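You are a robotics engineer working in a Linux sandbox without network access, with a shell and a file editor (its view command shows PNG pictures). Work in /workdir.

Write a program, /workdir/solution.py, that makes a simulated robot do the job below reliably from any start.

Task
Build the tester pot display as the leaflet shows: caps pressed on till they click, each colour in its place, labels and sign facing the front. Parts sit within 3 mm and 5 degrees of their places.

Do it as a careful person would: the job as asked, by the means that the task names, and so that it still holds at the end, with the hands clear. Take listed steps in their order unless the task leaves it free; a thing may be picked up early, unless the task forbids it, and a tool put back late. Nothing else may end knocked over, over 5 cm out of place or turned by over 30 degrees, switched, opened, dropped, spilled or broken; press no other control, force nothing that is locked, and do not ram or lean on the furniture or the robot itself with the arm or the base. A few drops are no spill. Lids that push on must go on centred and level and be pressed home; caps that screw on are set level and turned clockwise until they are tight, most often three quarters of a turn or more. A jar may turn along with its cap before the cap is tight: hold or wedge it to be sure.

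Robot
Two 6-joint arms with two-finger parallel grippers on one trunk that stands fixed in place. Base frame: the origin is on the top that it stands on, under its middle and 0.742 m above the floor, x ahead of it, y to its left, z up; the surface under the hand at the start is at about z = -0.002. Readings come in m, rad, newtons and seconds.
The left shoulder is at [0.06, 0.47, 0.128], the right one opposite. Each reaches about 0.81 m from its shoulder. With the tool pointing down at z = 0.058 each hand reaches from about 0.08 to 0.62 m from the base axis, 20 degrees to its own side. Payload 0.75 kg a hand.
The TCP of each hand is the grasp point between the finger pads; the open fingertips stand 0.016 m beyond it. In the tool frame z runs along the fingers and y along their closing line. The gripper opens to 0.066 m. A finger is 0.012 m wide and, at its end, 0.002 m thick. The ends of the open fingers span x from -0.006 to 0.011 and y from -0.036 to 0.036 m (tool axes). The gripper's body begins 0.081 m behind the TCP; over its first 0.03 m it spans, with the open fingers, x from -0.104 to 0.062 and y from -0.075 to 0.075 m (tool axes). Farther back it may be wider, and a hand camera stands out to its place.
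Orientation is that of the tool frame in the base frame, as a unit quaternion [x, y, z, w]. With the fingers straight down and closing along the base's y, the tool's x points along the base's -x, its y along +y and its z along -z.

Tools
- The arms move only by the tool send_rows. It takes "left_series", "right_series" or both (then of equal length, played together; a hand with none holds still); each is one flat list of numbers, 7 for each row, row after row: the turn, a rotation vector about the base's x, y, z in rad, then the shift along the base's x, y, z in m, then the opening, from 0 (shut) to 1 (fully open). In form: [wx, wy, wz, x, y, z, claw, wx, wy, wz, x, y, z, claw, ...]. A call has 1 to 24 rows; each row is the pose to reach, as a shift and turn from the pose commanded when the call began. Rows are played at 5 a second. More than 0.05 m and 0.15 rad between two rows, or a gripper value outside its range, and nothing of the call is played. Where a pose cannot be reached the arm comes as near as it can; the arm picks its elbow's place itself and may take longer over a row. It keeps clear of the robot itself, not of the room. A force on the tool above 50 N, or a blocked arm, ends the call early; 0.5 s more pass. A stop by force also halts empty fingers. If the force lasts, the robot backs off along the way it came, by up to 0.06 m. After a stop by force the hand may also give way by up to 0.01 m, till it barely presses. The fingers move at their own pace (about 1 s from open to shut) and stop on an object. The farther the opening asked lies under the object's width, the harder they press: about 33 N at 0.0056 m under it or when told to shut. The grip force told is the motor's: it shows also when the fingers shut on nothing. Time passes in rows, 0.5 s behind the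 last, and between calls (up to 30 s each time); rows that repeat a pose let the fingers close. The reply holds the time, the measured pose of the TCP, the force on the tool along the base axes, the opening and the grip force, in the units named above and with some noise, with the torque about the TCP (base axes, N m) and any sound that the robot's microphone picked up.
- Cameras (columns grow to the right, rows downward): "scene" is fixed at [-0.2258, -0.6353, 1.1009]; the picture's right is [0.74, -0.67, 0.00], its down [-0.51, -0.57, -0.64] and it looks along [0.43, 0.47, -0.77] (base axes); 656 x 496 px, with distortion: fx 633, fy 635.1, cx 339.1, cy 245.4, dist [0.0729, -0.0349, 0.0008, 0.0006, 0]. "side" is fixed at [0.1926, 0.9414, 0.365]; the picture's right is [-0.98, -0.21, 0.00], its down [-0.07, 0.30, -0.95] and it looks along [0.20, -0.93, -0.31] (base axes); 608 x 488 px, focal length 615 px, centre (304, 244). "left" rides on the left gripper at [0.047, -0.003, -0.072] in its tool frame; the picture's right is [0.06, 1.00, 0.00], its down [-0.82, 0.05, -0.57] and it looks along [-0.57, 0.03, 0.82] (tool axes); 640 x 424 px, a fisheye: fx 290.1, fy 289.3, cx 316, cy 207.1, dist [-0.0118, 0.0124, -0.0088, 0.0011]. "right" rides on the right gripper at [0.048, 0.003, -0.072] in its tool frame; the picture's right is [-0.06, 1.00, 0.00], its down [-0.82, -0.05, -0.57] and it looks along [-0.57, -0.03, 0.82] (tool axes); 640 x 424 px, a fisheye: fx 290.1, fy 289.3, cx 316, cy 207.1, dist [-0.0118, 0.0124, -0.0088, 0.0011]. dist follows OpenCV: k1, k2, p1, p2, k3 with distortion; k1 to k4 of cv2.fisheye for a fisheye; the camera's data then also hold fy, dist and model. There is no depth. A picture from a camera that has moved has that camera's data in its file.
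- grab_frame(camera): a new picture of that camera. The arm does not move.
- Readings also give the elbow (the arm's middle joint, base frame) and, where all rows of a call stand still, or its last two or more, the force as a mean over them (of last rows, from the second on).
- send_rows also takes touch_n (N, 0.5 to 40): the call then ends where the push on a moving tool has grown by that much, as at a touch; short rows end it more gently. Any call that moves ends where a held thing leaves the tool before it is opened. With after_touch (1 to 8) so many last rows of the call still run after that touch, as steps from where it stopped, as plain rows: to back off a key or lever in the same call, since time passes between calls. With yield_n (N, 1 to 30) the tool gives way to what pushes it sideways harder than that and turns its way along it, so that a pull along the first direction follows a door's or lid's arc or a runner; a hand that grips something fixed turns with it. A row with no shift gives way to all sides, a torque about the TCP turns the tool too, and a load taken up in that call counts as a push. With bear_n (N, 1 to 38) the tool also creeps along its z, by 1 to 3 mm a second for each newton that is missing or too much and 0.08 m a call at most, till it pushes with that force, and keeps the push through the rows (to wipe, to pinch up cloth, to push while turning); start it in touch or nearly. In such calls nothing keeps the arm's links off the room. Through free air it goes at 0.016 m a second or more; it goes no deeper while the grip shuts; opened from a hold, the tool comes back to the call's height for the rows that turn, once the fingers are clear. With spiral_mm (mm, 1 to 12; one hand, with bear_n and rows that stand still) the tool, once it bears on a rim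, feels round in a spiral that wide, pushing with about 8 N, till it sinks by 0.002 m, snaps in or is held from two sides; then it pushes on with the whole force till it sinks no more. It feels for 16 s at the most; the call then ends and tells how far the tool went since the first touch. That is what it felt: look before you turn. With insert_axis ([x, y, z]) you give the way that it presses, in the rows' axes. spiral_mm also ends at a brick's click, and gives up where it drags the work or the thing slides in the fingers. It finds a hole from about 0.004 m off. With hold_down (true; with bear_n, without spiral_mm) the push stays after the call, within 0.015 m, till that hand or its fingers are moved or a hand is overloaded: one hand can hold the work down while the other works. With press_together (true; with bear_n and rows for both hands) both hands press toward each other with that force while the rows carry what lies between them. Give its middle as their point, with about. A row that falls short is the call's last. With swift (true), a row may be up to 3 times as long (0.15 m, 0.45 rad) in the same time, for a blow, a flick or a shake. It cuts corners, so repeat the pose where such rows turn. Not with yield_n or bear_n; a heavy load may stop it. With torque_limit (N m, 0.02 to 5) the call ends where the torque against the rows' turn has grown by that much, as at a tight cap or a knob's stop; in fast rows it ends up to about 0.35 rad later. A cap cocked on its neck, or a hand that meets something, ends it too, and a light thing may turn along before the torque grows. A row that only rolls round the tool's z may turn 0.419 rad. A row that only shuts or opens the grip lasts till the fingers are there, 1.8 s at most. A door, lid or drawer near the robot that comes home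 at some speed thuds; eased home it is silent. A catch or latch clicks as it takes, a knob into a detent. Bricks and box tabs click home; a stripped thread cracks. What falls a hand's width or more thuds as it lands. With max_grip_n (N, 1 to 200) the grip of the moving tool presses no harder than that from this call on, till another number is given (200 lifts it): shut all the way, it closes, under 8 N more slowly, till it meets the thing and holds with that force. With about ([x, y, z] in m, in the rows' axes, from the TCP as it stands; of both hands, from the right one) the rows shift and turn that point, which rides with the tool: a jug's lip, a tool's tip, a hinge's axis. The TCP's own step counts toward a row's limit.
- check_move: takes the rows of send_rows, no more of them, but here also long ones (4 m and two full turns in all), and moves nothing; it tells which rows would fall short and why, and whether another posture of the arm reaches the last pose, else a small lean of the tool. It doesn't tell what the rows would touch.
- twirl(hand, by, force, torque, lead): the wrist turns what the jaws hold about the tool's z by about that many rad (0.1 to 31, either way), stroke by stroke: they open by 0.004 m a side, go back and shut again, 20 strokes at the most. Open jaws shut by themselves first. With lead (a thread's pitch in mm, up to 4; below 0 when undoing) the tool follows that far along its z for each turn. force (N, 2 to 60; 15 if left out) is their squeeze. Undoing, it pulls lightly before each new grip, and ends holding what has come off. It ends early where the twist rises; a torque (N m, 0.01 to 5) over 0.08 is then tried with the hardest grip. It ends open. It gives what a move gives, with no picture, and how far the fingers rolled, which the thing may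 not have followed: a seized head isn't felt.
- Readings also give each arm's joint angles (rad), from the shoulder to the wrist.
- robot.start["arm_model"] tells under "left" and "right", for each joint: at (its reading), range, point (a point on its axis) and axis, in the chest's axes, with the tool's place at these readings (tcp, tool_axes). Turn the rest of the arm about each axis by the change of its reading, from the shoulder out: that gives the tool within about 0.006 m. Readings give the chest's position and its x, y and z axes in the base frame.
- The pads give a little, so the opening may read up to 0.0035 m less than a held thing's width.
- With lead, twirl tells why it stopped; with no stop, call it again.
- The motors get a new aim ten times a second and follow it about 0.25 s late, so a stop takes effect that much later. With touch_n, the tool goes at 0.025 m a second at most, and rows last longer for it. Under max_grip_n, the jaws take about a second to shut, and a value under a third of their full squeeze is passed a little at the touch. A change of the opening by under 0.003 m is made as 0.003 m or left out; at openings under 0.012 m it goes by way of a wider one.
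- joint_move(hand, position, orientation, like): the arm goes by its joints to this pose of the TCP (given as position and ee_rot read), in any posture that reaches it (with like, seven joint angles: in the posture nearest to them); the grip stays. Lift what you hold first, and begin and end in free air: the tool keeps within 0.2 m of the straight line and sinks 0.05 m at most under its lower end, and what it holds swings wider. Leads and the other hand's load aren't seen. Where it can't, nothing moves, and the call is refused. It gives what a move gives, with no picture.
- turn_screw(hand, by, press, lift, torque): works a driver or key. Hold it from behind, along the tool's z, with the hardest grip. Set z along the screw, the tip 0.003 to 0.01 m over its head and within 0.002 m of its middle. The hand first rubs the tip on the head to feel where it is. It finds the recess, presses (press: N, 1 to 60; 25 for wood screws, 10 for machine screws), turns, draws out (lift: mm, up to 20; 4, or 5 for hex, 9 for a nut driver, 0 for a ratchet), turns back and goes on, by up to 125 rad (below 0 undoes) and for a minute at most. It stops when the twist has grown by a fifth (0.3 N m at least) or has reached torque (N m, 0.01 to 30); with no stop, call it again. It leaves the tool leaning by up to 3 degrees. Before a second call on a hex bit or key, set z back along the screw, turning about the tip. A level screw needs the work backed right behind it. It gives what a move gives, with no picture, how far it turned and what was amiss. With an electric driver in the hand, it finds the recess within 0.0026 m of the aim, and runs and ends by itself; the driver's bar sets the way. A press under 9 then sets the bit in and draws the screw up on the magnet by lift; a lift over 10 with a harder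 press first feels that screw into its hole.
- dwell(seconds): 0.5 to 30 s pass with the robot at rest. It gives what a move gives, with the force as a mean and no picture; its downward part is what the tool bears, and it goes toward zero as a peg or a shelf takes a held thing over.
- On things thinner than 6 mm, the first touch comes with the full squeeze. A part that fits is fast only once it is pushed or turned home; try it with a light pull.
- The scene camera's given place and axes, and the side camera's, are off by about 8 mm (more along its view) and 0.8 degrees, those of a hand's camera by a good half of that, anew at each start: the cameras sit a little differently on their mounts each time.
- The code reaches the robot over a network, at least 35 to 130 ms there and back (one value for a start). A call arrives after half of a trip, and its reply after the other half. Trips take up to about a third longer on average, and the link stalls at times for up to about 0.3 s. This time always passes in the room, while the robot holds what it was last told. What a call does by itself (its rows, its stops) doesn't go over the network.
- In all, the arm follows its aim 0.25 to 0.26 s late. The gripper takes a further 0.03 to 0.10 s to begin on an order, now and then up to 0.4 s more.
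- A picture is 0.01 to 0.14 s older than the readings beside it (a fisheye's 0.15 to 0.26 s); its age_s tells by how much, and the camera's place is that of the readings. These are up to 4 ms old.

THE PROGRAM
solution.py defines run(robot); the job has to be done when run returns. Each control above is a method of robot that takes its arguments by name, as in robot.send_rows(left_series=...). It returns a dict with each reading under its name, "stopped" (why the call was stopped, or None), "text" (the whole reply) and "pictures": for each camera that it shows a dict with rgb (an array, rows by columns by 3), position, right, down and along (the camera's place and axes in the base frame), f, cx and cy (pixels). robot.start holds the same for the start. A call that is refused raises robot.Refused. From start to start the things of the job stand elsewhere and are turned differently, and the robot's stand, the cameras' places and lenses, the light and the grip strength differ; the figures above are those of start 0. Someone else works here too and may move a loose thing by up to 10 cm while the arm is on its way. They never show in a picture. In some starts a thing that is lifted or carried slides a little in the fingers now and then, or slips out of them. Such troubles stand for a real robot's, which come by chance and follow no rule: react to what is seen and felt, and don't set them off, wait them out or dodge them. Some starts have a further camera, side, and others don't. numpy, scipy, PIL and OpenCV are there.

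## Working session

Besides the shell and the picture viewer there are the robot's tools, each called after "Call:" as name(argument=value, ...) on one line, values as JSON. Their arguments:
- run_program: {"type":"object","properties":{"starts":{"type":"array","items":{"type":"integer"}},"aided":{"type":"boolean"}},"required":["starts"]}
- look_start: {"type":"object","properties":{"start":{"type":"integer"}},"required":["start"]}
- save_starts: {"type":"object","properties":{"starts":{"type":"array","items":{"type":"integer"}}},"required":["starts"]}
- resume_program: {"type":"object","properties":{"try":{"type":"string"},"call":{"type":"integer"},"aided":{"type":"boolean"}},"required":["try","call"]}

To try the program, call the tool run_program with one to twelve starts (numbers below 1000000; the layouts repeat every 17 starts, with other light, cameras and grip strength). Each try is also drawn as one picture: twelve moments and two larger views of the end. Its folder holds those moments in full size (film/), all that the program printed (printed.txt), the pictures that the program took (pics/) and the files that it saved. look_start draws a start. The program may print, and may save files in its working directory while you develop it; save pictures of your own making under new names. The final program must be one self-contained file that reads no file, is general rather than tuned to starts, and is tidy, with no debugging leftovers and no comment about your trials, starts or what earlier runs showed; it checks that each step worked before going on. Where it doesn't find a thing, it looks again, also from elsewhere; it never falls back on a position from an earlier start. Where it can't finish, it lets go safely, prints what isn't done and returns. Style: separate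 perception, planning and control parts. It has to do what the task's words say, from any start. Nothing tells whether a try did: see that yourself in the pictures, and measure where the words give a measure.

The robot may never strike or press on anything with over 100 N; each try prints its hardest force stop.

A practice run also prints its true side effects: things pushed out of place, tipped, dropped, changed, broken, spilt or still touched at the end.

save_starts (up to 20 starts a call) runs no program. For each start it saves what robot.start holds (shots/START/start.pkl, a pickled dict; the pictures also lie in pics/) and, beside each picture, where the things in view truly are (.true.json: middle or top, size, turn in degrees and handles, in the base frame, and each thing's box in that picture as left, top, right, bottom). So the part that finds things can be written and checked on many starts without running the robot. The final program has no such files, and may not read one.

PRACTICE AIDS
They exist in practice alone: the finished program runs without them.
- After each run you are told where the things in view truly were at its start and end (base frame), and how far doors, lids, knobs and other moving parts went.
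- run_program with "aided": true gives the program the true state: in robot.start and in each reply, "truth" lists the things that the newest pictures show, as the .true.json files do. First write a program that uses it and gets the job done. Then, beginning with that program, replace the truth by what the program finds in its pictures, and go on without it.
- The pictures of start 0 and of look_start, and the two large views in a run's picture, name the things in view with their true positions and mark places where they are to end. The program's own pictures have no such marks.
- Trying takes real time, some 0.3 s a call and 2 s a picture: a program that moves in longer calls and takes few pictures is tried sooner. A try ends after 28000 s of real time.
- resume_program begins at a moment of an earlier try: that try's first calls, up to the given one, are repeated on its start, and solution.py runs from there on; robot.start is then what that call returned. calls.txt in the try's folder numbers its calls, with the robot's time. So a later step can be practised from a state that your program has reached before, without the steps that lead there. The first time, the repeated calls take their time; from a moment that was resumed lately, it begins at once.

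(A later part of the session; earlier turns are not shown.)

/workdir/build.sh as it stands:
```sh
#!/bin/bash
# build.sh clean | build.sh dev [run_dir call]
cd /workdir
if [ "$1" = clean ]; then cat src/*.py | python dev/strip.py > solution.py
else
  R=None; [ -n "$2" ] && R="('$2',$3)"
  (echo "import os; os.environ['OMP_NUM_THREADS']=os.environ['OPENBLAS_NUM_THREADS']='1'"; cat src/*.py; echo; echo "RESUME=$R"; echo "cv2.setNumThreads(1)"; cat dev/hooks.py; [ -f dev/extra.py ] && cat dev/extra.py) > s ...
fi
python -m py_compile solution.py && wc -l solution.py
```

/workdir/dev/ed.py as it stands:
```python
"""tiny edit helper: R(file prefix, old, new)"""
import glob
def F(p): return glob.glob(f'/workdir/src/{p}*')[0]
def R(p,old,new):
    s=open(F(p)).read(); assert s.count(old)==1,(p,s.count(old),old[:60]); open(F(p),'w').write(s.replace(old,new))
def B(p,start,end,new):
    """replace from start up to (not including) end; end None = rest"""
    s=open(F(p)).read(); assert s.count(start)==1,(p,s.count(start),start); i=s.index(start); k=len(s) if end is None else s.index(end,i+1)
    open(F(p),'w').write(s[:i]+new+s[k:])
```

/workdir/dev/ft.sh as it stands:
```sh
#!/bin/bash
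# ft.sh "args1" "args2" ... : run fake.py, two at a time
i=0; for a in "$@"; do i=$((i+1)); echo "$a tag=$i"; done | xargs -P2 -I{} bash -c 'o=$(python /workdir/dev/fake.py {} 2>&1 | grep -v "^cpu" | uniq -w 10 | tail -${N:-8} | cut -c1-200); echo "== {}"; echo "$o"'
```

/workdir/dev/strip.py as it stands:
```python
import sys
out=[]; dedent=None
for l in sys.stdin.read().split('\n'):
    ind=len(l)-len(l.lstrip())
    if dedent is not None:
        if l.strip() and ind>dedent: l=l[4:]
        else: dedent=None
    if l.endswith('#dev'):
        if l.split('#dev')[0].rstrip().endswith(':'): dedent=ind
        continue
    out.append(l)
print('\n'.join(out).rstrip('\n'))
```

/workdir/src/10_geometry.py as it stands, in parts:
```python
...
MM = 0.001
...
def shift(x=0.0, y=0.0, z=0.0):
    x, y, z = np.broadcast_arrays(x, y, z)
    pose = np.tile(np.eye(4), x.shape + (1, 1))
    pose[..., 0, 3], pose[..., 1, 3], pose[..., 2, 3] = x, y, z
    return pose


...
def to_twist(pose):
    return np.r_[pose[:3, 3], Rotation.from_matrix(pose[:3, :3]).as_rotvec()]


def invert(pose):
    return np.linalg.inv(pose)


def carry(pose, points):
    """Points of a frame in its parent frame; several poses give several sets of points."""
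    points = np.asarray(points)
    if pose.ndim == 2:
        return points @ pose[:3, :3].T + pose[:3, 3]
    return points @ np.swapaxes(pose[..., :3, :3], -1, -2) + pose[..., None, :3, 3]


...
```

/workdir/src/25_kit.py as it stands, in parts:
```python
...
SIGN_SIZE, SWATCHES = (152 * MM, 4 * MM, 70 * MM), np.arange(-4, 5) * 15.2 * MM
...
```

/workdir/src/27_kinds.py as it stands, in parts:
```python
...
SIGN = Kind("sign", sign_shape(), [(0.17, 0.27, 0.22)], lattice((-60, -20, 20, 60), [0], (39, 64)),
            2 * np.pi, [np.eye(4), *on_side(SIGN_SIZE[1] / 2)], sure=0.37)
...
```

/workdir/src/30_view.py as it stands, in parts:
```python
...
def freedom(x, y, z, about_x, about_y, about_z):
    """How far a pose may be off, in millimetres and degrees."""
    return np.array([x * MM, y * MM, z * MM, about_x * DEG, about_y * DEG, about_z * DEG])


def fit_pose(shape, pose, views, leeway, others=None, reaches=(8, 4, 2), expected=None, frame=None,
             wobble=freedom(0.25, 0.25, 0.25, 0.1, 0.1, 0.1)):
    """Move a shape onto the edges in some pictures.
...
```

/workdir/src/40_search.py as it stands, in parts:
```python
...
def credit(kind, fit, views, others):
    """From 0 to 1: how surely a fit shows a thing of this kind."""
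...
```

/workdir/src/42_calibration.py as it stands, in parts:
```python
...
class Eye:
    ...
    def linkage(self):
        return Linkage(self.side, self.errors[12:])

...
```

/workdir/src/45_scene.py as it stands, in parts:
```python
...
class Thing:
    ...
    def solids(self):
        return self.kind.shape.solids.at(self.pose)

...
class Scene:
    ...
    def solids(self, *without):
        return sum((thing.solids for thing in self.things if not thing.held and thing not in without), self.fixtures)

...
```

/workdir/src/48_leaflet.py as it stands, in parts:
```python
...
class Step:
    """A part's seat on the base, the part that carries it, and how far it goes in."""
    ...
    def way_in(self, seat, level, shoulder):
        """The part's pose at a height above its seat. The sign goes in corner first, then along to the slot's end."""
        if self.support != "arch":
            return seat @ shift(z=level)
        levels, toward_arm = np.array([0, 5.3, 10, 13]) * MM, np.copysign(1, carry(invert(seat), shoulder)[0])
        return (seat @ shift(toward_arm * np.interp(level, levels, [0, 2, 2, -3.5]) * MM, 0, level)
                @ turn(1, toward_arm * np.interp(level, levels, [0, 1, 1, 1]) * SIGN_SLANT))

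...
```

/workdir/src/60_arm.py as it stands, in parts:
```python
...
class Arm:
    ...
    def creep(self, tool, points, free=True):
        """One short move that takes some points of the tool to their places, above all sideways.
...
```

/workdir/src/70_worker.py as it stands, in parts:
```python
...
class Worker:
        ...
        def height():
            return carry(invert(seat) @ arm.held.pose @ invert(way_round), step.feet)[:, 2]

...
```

View /workdir/view/c.png

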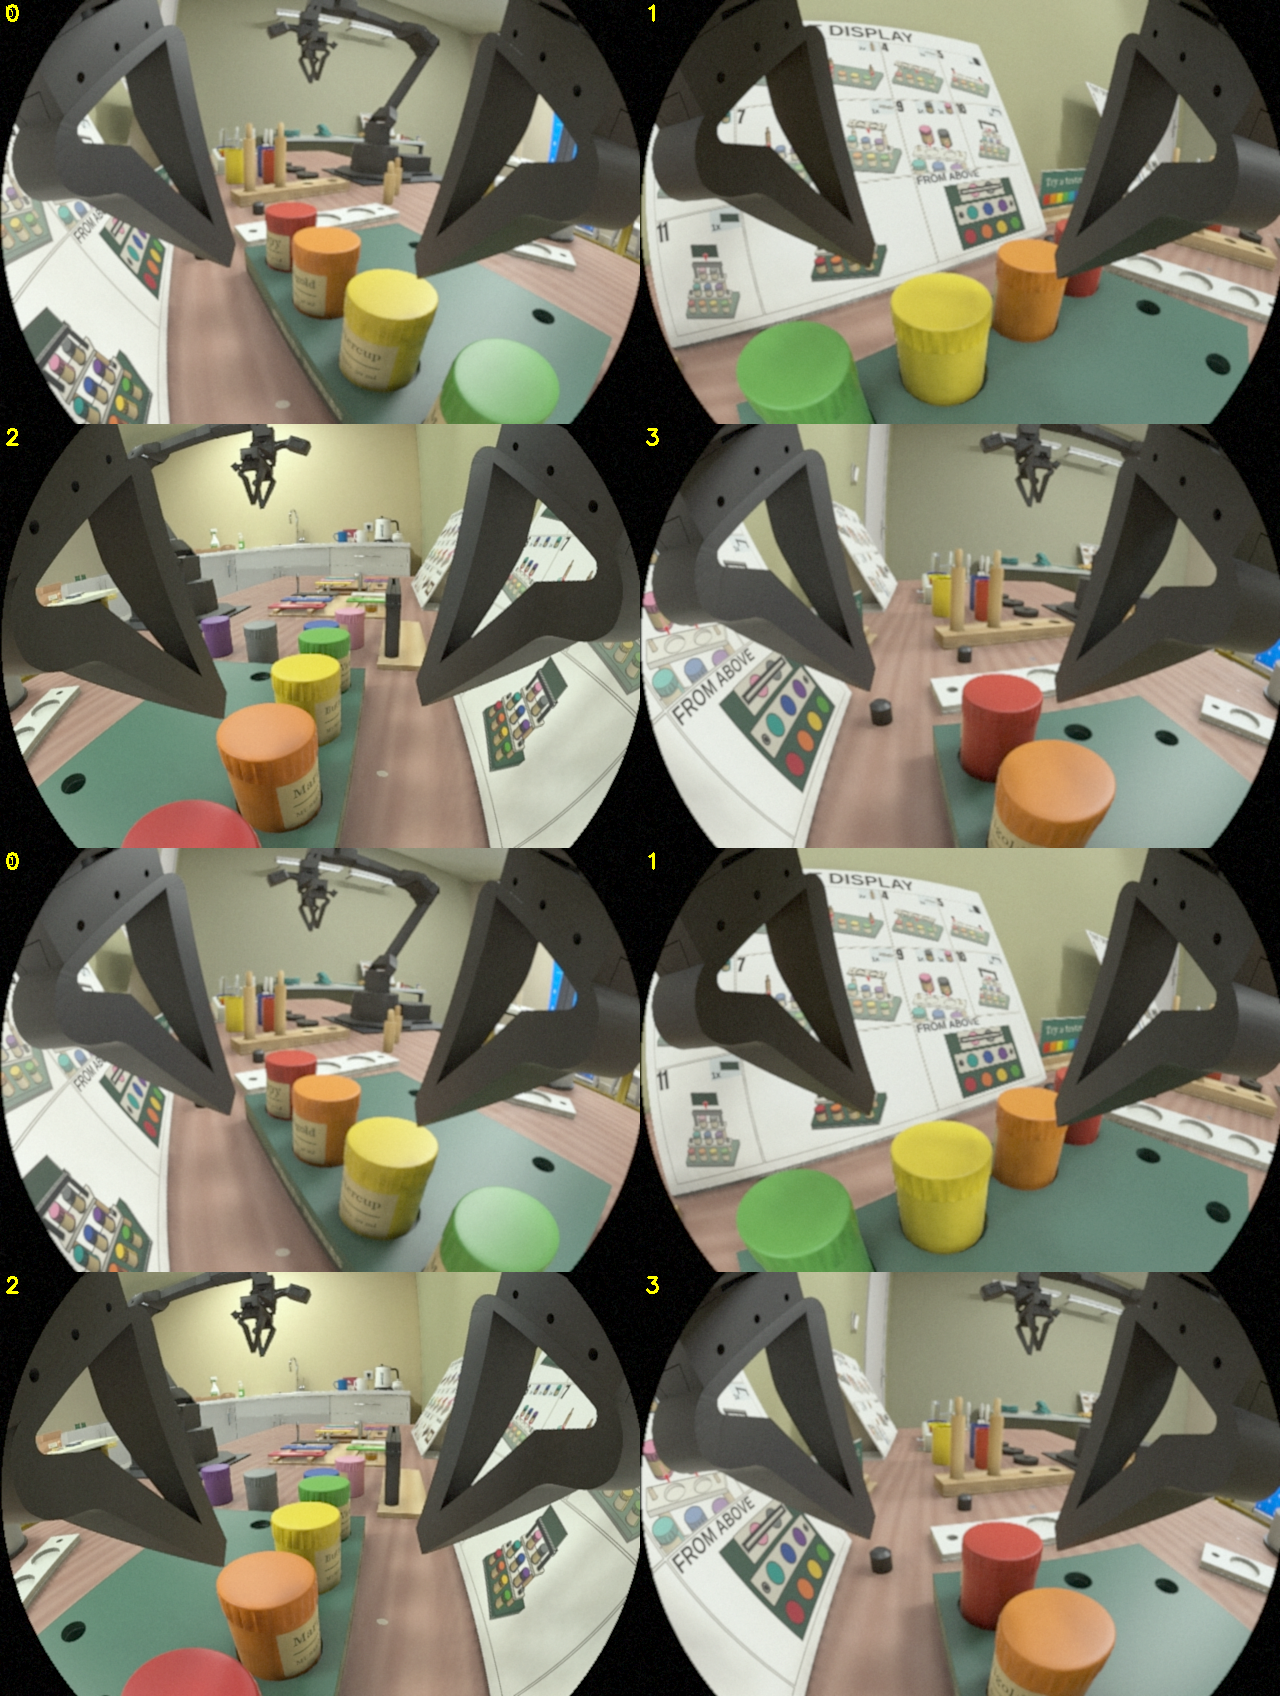

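```bash
cd /workdir && cat src/60_arm.py
```

```text
# ======================================================================================
# Control: one arm
# ======================================================================================

class Arm:
    """Moves one arm along joint paths, making up for its calibration errors and joint friction."""

    ROWS_PER_CALL = 24
    LEAST_MOVES = np.array([0.8, 1, 1, 2, 2, 2]) / 1000
    COMPLIANCE = 1 / np.array([150, 250, 350, 50, 150, 50])

    def __init__(self, robot, side):
        self.robot, self.side = robot, side
        self.eye = Eye(robot.start, side)
        self.stated = self.eye.stated_linkage
        self.home = self.stated.solve(hand_pose(0.24, 0.5 * self.stated.sign, 0.25, 0.15 * self.stated.sign))
        self.held = self.hold = self.read_joints = self.gap = self.force = None
        self.parked, self.opening, self.clicks = False, 1.0, 0
        self.overshoots = np.zeros((3, 6))
        self.note(robot.start)
        self.aim = self.read_joints

    # ---- what the arm reports

    def note(self, reading):
        self.read_joints = self.stated.solve(tool_reading(reading, self.side))
        self.gap = reading[self.side + "_finger_gap"]
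        self.force = np.array(reading[self.side + "_contact_force"])
        self.clicks += any(sound in str(reading.get("heard")) for sound in ("snap", "click"))

    @property
    def linkage(self):
        return self.eye.linkage

    @property
    def joints(self):
        return self.read_joints + self.eye.offsets

    @property
    def tool(self):
        return self.linkage.tool(self.joints)

    def grips(self, thing):
        return -4.5 * MM < self.gap - GRIPS[thing.kind].width < 2 * MM and self.gap > 0.8 * MM

    def look(self, screens):
        """A picture, taken once the arm has come to rest."""
        self.note(self.robot.dwell(seconds=0.5))
        picture = self.robot.grab_frame(camera=self.side)["pictures"][self.side]
        self.eye.read_mount(picture, self.read_joints)
        view = self.eye.view(picture, self.gap, screens)
        self.read_joints = view.read_joints
        return view

    # ---- commands

    def arrive(self, aim, reading):
        self.note(reading)
        trouble = reading["stopped"] or "out of reach" in reading["text"] and "a pose was out of reach"
        self.aim = self.read_joints if trouble else aim
        if self.held:
            self.held.pose = self.tool @ invert(self.hold)
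        if trouble:
            raise Setback(f"the {self.side} arm was stopped: {trouble}")

    def play(self, aims):
        """Send joint aims as rows, with more rows wherever two lie too far apart for one."""
        steps = [self.aim]
        for aim in aims:
            step = to_twist(invert(self.stated.tool(steps[-1])) @ self.stated.tool(aim))
            count = int(max(np.linalg.norm(step[:3]) / 0.046, np.linalg.norm(step[3:]) / 0.14)) + 1
            steps.extend(np.linspace(steps[-1], aim, count + 1)[1:])
        for first in range(1, len(steps), self.ROWS_PER_CALL):
            chunk = np.array(steps[first:first + self.ROWS_PER_CALL])
            origin, tools = self.stated.tool(self.aim), self.stated.tool(chunk)
            turns = Rotation.from_matrix(tools[:, :3, :3] @ origin[:3, :3].T).as_rotvec()
            rows = np.c_[turns, tools[:, :3, 3] - origin[:3, 3], np.full(len(chunk), self.opening)]
            try:
                self.arrive(chunk[-1], self.robot.send_rows(**{self.side + "_series": rows.ravel().tolist()}))
            except self.robot.Refused as refusal:
                raise Setback(f"a move of the {self.side} arm was refused: {refusal}") from None

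    def jump(self, aim):
        """Give an aim close by. It is absolute, and so undoes the errors that rows, being relative, gather."""
        tool, (waist, shoulder, elbow, roll, pitch, spin) = self.stated.tool(aim), aim
        try:
            self.arrive(aim, self.robot.joint_move(hand=self.side, position=tool[:3, 3].tolist(),
                                                   orientation=Rotation.from_matrix(tool[:3, :3]).as_quat().tolist(),
                                                   like=[waist, shoulder, 0.0, elbow, roll, pitch, spin]))
        except self.robot.Refused as refusal:  #dev
            TRACE("REFUSED", refusal); self.play([aim])  #dev
        except self.robot.Refused:
            self.play([aim])

    def set_gap(self, gap):
        self.opening = float(np.clip(gap / FULL_GAP, 0, 1))
        self.play([self.aim] * 3)

    # ---- friction

    def slack(self, joints):
        """Middle and half width of the band round its aim in which friction lets each joint rest."""
        load = self.linkage.weight_torques(joints)
        middle = np.array([0, 4 + 3.6 * load[1], 1.7 * load[2], 17 * load[3], 1 + 5 * load[4], 0])
        half = np.array([2.8, 10 + 1.6 * abs(load[1]), 2.3 * abs(load[2]), 1.9, 3.3, 2.8])
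        return middle / 1000 + self.eye.offsets, half / 1000

    def aim_for(self, joints, ways):
        """The aim that takes each joint to its angle, coming up (1), down (-1) or staying (0)."""
        middle, half = self.slack(joints)
        overshoot = np.where(ways == 0, self.overshoots[1:].mean(0), self.overshoots[ways, np.arange(6)])
        return joints - middle + ways * half - overshoot

    def ways(self, move):
        return np.sign(move).astype(int) * (np.abs(move) > self.LEAST_MOVES)

    def relax(self):
        """Stay in place, and push on nothing."""
        self.jump(self.aim_for(self.joints, np.zeros(6, int)))

    # ---- long moves

    def pace(self, path, speed):
        """Postures, one for each row, that run along a joint path with a soft start and end."""
        fine = np.vstack([np.linspace(a, b, 8, endpoint=False) for a, b in zip(path, path[1:])] + [path[-1]])
        tools = self.linkage.tool(fine)
        shifts = np.linalg.norm(np.diff(tools[:, :3, 3], axis=0), axis=1)
        turns = Rotation.from_matrix(tools[1:, :3, :3] @ np.swapaxes(tools[:-1, :3, :3], 1, 2)).magnitude()
        swings = np.abs(np.diff(fine, axis=0)).max(1)
        time = np.r_[0, np.cumsum(np.max([shifts * 5 / speed, turns / 0.125, swings / 0.2], 0) + 1e-9)]
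        steps = np.r_[0.15, 0.4, np.ones(int(time[-1])), 0.45, 0.15]
        moments = np.cumsum(steps) / steps.sum() * time[-1]
        return np.stack([np.interp(moments, time, angles) for angles in fine.T], 1)

    def drive(self, postures):
        """Go through postures, each joint aiming ahead by its friction."""
        aims, last, ways = [], self.joints, np.zeros(6, int)
        for posture in postures:
            moving = self.ways(posture - last)
            last, ways = np.where(moving, posture, last), np.where(moving, moving, ways)
            aims.append(self.aim_for(last, ways))
        self.parked = False
        self.play(aims)
        if np.linalg.norm((self.linkage.tool(postures[-1]) - self.tool)[:3, 3]) > 25 * MM:
            self.relax()
            raise Setback(f"the {self.side} arm did not get where it was sent")
        self.jump(aims[-1])

    def follow(self, vias, speed=0.2):
        """Go along straight lines of the joints, slowing down at each corner."""
        corners = [self.joints, *vias]
        if vias:
            self.drive([posture for leg in zip(corners, corners[1:]) for posture in self.pace(leg, speed)])

    def line_to(self, tool, speed=0.06):
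        path = np.clip(self.linkage.solve(blend(self.tool, tool, 6)), Linkage.LOWEST - 0.1, Linkage.HIGHEST + 0.1)
        if np.abs(path - self.joints).max() > 1.2:
            raise Setback(f"the {self.side} arm cannot go straight from here")
        self.drive(self.pace([self.joints, *path], speed))

    # ---- short moves

    def creep(self, tool, points, free=True):
        """One short move that takes some points of the tool to their places, above all sideways.

        In free air, what each joint then misses tells how far its friction differs from what was expected.
        """
        before, now = self.joints, self.tool
        level = shift(z=(carry(now, points) - carry(tool, points))[:, 2].mean()) @ tool
        jacobians = [self.linkage.jacobian(before, point) for point in points]
        slopes = np.vstack([jacobian[:3] for jacobian in jacobians] + [jacobians[0][3:], np.eye(6)])
        misses = np.r_[(carry(level, points) - carry(now, points)).ravel(), to_twist(level @ invert(now))[3:], np.zeros(6)]
        stride = max(0.004, 4 * np.abs(misses[:-9]).max())
        scales = np.r_[np.tile([0.4 * MM, 0.4 * MM, 1.5 * MM], len(points)), [0.008] * 3, [stride] * 6]
        move = np.linalg.lstsq(slopes / scales[:, None], misses / scales, rcond=None)[0]
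        move += self.linkage.solve(tool) - self.linkage.solve(level)
        if np.abs(move).max() > 0.25:
            raise Setback(f"the {self.side} arm is too far from where it should be")
        ways = self.ways(move)
        self.jump(self.aim_for(before + move, ways))
        if free:
            self.overshoots[ways, np.arange(6)] += 0.35 * np.clip(self.joints - before - move, -0.005, 0.005)
            self.overshoots *= 0.95

    def bear_down(self, point, spot, most):
        """Press a point of the tool down on a spot, harder and harder, until something clicks; then ease off."""
        aims, clicks, idle = [self.aim], self.clicks, self.force[2]
        while self.clicks == clicks and self.force[2] - idle < most and len(aims) < 20:
            miss = spot - carry(self.tool, point)
            if miss[2] > 4 * MM or np.linalg.norm(miss[:2]) > 5 * MM:
                break
            jacobian = self.linkage.jacobian(self.joints, point)
            step = -4.0 * jacobian[2] * self.COMPLIANCE
            step[[0, 3, 4]] += 0.7 * np.linalg.lstsq(jacobian[:2, [0, 3, 4]], miss[:2], rcond=0.05)[0]
            aims.append(self.aim + step)
            self.jump(aims[-1])
            TRACE("  bear", (carry(self.tool, point) - spot) / MM, self.force)  #dev
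        for aim in aims[:-2:2][::-1]:
            self.jump(aim)
        return self.clicks > clicks
```

```bash
cd /workdir/dev && cat > /tmp/e1.py <<'EOF'
from ed import *
R('60','''    def creep(self, tool, points, free=True):
        """One short move that takes some points of the tool to their places, above all sideways.

        In free air, what each joint then misses tells how far its friction differs from what was expected.
        """
        before, now = self.joints, self.tool
        level = shift(z=(carry(now, points) - carry(tool, points))[:, 2].mean()) @ tool
''','''    def creep(self, tool, points, free=True, level=None):
        """One short move that takes some points of the tool to their places, above all sideways.

        `level` is where the tool ought to be at its present height, if not right over its goal.
        In free air, what each joint then misses tells how far its friction differs from what was expected.
        """
        before, now = self.joints, self.tool
        if level is None:
            level = shift(z=(carry(now, points) - carry(tool, points))[:, 2].mean()) @ tool
''')
R('70','''            arm.creep(step.way_in(seat, level, arm.linkage.shoulder) @ hold, carry(invert(hold), step.feet), free)
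''','''            here, there = (step.way_in(seat, each, arm.linkage.shoulder) @ hold for each in (height().mean(), level))
            arm.creep(there, carry(invert(hold), step.feet), free, here)
''')
R('70','return height().max() < np.clip(step.depth - 12 * MM, 3 * MM, 8 * MM)','return height().max() < step.drop')
R('48','''    @property
    def pushes(self):''','''    @property
    def drop(self):
        """How high over its seat the part may be let go, as it is then guided the rest of the way."""
        return 8 * MM if self.kind is SIGN else np.clip(self.depth - 12 * MM, 3 * MM, 8 * MM)

    @property
    def pushes(self):''')
R('45','''        """Seen edge on, the sign shows only where its plane is; a slide within that plane shows from the front."""
        pose = starts[0]
        if front:
            fits = [fit_pose(SIGN.shape, start, [front], freedom(5, 0.01, 5, 0.01, 8, 0.01), self.solids(),
                             expected=pose, frame=pads) for start in starts]
''','''        """Seen edge on, the sign shows only where its plane is; a slide within that plane shows from the front."""
        pose, pitch = starts[0], SWATCHES[1] - SWATCHES[0]
        if front:
            fits = [fit_pose(SIGN.shape, start @ shift(along), [front], freedom(5, 0.01, 5, 0.01, 8, 0.01), self.solids(),
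                             expected=pose, frame=pads) for along in (0, -pitch, pitch) for start in starts]
''')
R('45','''"%.2f %.2f %.0f" % (fits[0].support, fits[1].support, fits[0].amount), *(to_twist(invert(pose) @ fit.pose) / UNITS for fit in fits))''','''*("%.2f" % credit(SIGN, f, [front], self.solids()) for f in fits), "%.0f" % fits[0].amount, to_twist(invert(pose) @ max(fits, key=lambda fit: credit(SIGN, fit, [front], self.solids())).pose) / UNITS)''')
EOF
PYTHONPATH=. python /tmp/e1.py; cd ..; ./build.sh dev; cd dev; N=6 timeout 560 ./ft.sh "15 stop=4 spin:red" "14 skip=17"; grep -E "label|lower|front" ../runs/fake1/trace.txt | grep -v lower | cut -c1-120; grep -E "lower|front|height" ../runs/fake2/trace.txt | tail -12 | cut -c1-120
```

```text
2810 solution.py
== 15 stop=4 spin:red tag=1
   !! ['spin', 'red']
The display is built.
t 561 calls 435 seated 4/19 labels [-0.3 -0.5 -0.1 -0.3] held []
== 14 skip=17 tag=2
   released sign at [ 372.5 -220.1  186.7] lean 4
Setback: the sign is not where it was.
Not done: sign.
t 710 calls 507 seated 18/19 labels [0.0 0.0 0.0 0.0 0.0 0.0 0.0 0.0 0.0] held []
347 439s   label red (red 47.58 1.56) None
359 462s   label red (red 87.90 14.11) 9 8.9 sd 0.31
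359 462s   label orange (orange 70.07 7.88) 0 -0.1 sd 0.53
359 462s   label yellow (yellow 80.27 8.26) 0 -0.1 sd 0.45
359 462s   label green (green 21.07 0.00) None
367 472s   label green (green 65.89 8.89) 0 -0.3 sd 0.35
418 534s   label red (red 74.54 15.66) 0 -0.3 sd 0.30
83 101s   front 0.72 0.72 0.31 0.31 0.34 0.34 166 [-1.6 -0.0 -0.4 -0.0 -0.3 0.0]
89 104s   front 0.71 0.71 0.30 0.30 0.32 0.32 151 [-0.3 -0.0 -0.2 -0.0 0.1 0.0]
90 105s   lower [-3.2 -0.2 28.9 -3.6 0.1 17.8] [0.0]
91 106s   lower [-3.2 -0.1 25.6 -3.6 -0.1 14.5] [0.0]
92 107s   lower [-3.2 -0.5 21.8 -3.6 -0.2 10.7] [0.0]
93 107s   lower [-3.0 -0.0 18.4 -3.4 -0.0 7.3] [0.0]
94 108s   lower [2.4 -0.3 15.1 2.0 -0.3 4.0] [0.0]
95 109s   lower [2.3 -0.6 10.8 1.9 -0.3 -0.1] [0.0]
96 110s   lower [0.4 -0.0 3.8 0.4 -0.2 -0.2] [0.0]
97 111s   lower [-0.2 0.2 -1.0 -0.2 0.1 -1.3] [0.0]
101 112s   front 0.69 0.69 0.26 0.26 0.24 0.24 88 [-0.2 -0.0 -0.0 -0.0 0.5 0.0]
101 112s   height [-0.5 -2.0]
```

```bash
cd /workdir; for s in 8 12 14 16; do echo "== $s"; grep -B2 -A7 SETBACK runs/035_start$s/trace.txt | grep -v snapshot | cut -c1-170; done; grep -h "SLID" runs/035*/trace.txt | cut -c1-140 | head -20
```

```text
== 8
201 326s STEP red left 0.0   tilt 0
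205 361s   track red score 0.02 (0.13 0.01 0.15) moved [-0.1 -1.4 -0.0 -0.0 -0.0 -0.0]
205 361s SETBACK the red is not where it was
219 379s   traces red 0.78 [270.6 368.6 -0.9] 0 0.78 [270.7 368.6 -0.9] 0 0.70 [270.5 368.4 53.4] 180
231 398s   traces red 0.78 [270.7 368.6 -0.9] 0 0.78 [270.8 368.6 -0.9] 0 0.78 [270.8 368.6 -0.9] 0
231 398s   ends red 5.1 0.0
239 409s   ends red 0.0 0.0
247 421s   ends red 18.5 0.0
247 421s STEP red left 0.0   tilt 0
--
811 1153s   gap 53.4 hold off [-0.5 0.4 0.2 -0.1 0.1 0.1]
815 1163s     > send_rows stopped in row 1 (right hand): the held thing left the tool; the commanded pose is now the measured one
815 1163s SETBACK the right arm was stopped: stopped in row 1 (right hand): the held thing left the tool; the commanded pose is now the measured one
831 1188s   traces short shelf 0.70 [140.3 -93.0 -0.1] 0 0.70 [140.3 -93.0 -0.1] 0 0.70 [140.2 -93.0 10.0] 180
846 1219s   traces short shelf 0.70 [140.1 -93.0 -0.2] 0 0.70 [140.1 -93.0 -0.2] 0 0.70 [140.1 -93.0 -0.2] 0
846 1219s STEP short shelf left 0.9   tilt 10
850 1227s   track short shelf score 0.68 (0.94 0.63 0.41) moved [-0.3 -0.3 0.2 -0.1 -0.2 -0.0]
854 1232s   track short shelf score 0.63 (0.88 0.63 0.37) moved [-0.0 -0.1 0.0 -0.1 -0.1 -0.0]
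856 1234s   gap 53.4 hold off [0.4 0.3 -0.1 -0.0 0.1 -0.2]
== 12
214 378s STEP red left 0.1   tilt 10
221 394s   track red score 0.08 (0.19 0.07 0.24) moved [-12.5 -3.9 -0.1 -0.0 -0.0 -0.0]
221 394s SETBACK the red is not where it was
236 417s   traces red 0.77 [349.7 283.4 -5.7] 0 0.77 [349.7 283.4 -5.7] 0 0.69 [349.5 283.4 48.2] 179
248 435s   traces red 0.79 [349.6 283.4 -5.9] 0 0.79 [349.6 283.4 -5.9] 0 0.79 [349.6 283.4 -5.9] 0
248 435s   ends red 10.2 0.0
256 447s   ends red 8.9 0.0
264 459s   ends red 24.8 0.0
264 459s STEP red left 0.2   tilt 10
== 14
237 402s   track orange score 0.75 (0.84 0.67 0.74) moved [0.5 0.9 0.4 0.4 -0.2 0.0]
241 406s   track orange score 0.00 (0.18 0.00 0.21) moved [-0.9 -0.3 -0.1 0.1 -0.1 0.0]
244 411s SETBACK the orange is not where it was
258 430s   traces orange 0.74 [347.5 196.7 -6.6] 0 0.74 [347.5 196.7 -6.6] 0 0.66 [347.4 196.8 47.2] 179
270 449s   traces orange 0.79 [348.1 196.7 -6.8] 0 0.79 [348.1 196.7 -6.8] 0 0.79 [348.1 196.7 -6.8] 0
270 449s   ends orange 4.5 0.0
278 461s   ends orange 2.5 0.0
278 461s STEP orange left 0.7   tilt 30
282 465s   track orange score 0.76 (0.87 0.67 0.69) moved [0.3 0.2 0.1 0.2 -0.1 0.0]
== 16
814 1034s STEP pink left 0.6   tilt 30
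822 1051s   track pink score 0.08 (0.26 0.09 0.10) moved [2.4 8.7 0.1 0.0 0.0 -0.0]
822 1051s SETBACK the pink is not where it was
837 1074s   traces pink 0.71 [363.7 339.9 -1.5] 0 0.71 [363.7 339.9 -1.5] 0 0.62 [363.5 340.0 52.0] 180
850 1096s   traces pink 0.76 [363.8 339.9 -1.7] 0 0.76 [363.8 339.9 -1.7] 0 0.76 [363.8 339.9 -1.7] 0
850 1096s   ends pink 5.6 0.0
858 1105s   ends pink 0.0 0.0
867 1122s   ends pink 2.1 0.0
867 1122s STEP pink left 0.6   tilt 30
637 874s   held 0.60 0.79 68 [-1.1 -0.2 -0.7 0.3 0.7 -0.6] [2.8 -0.3 4.0 0.0 0.4 -0.1] SLID
914 1186s   held 0.67 0.73 137 [-4.2 0.0 4.9 -0.1 0.3 -0.1] [-1.7 -0.0 6.7 0.0 0.7 -0.0] SLID
```

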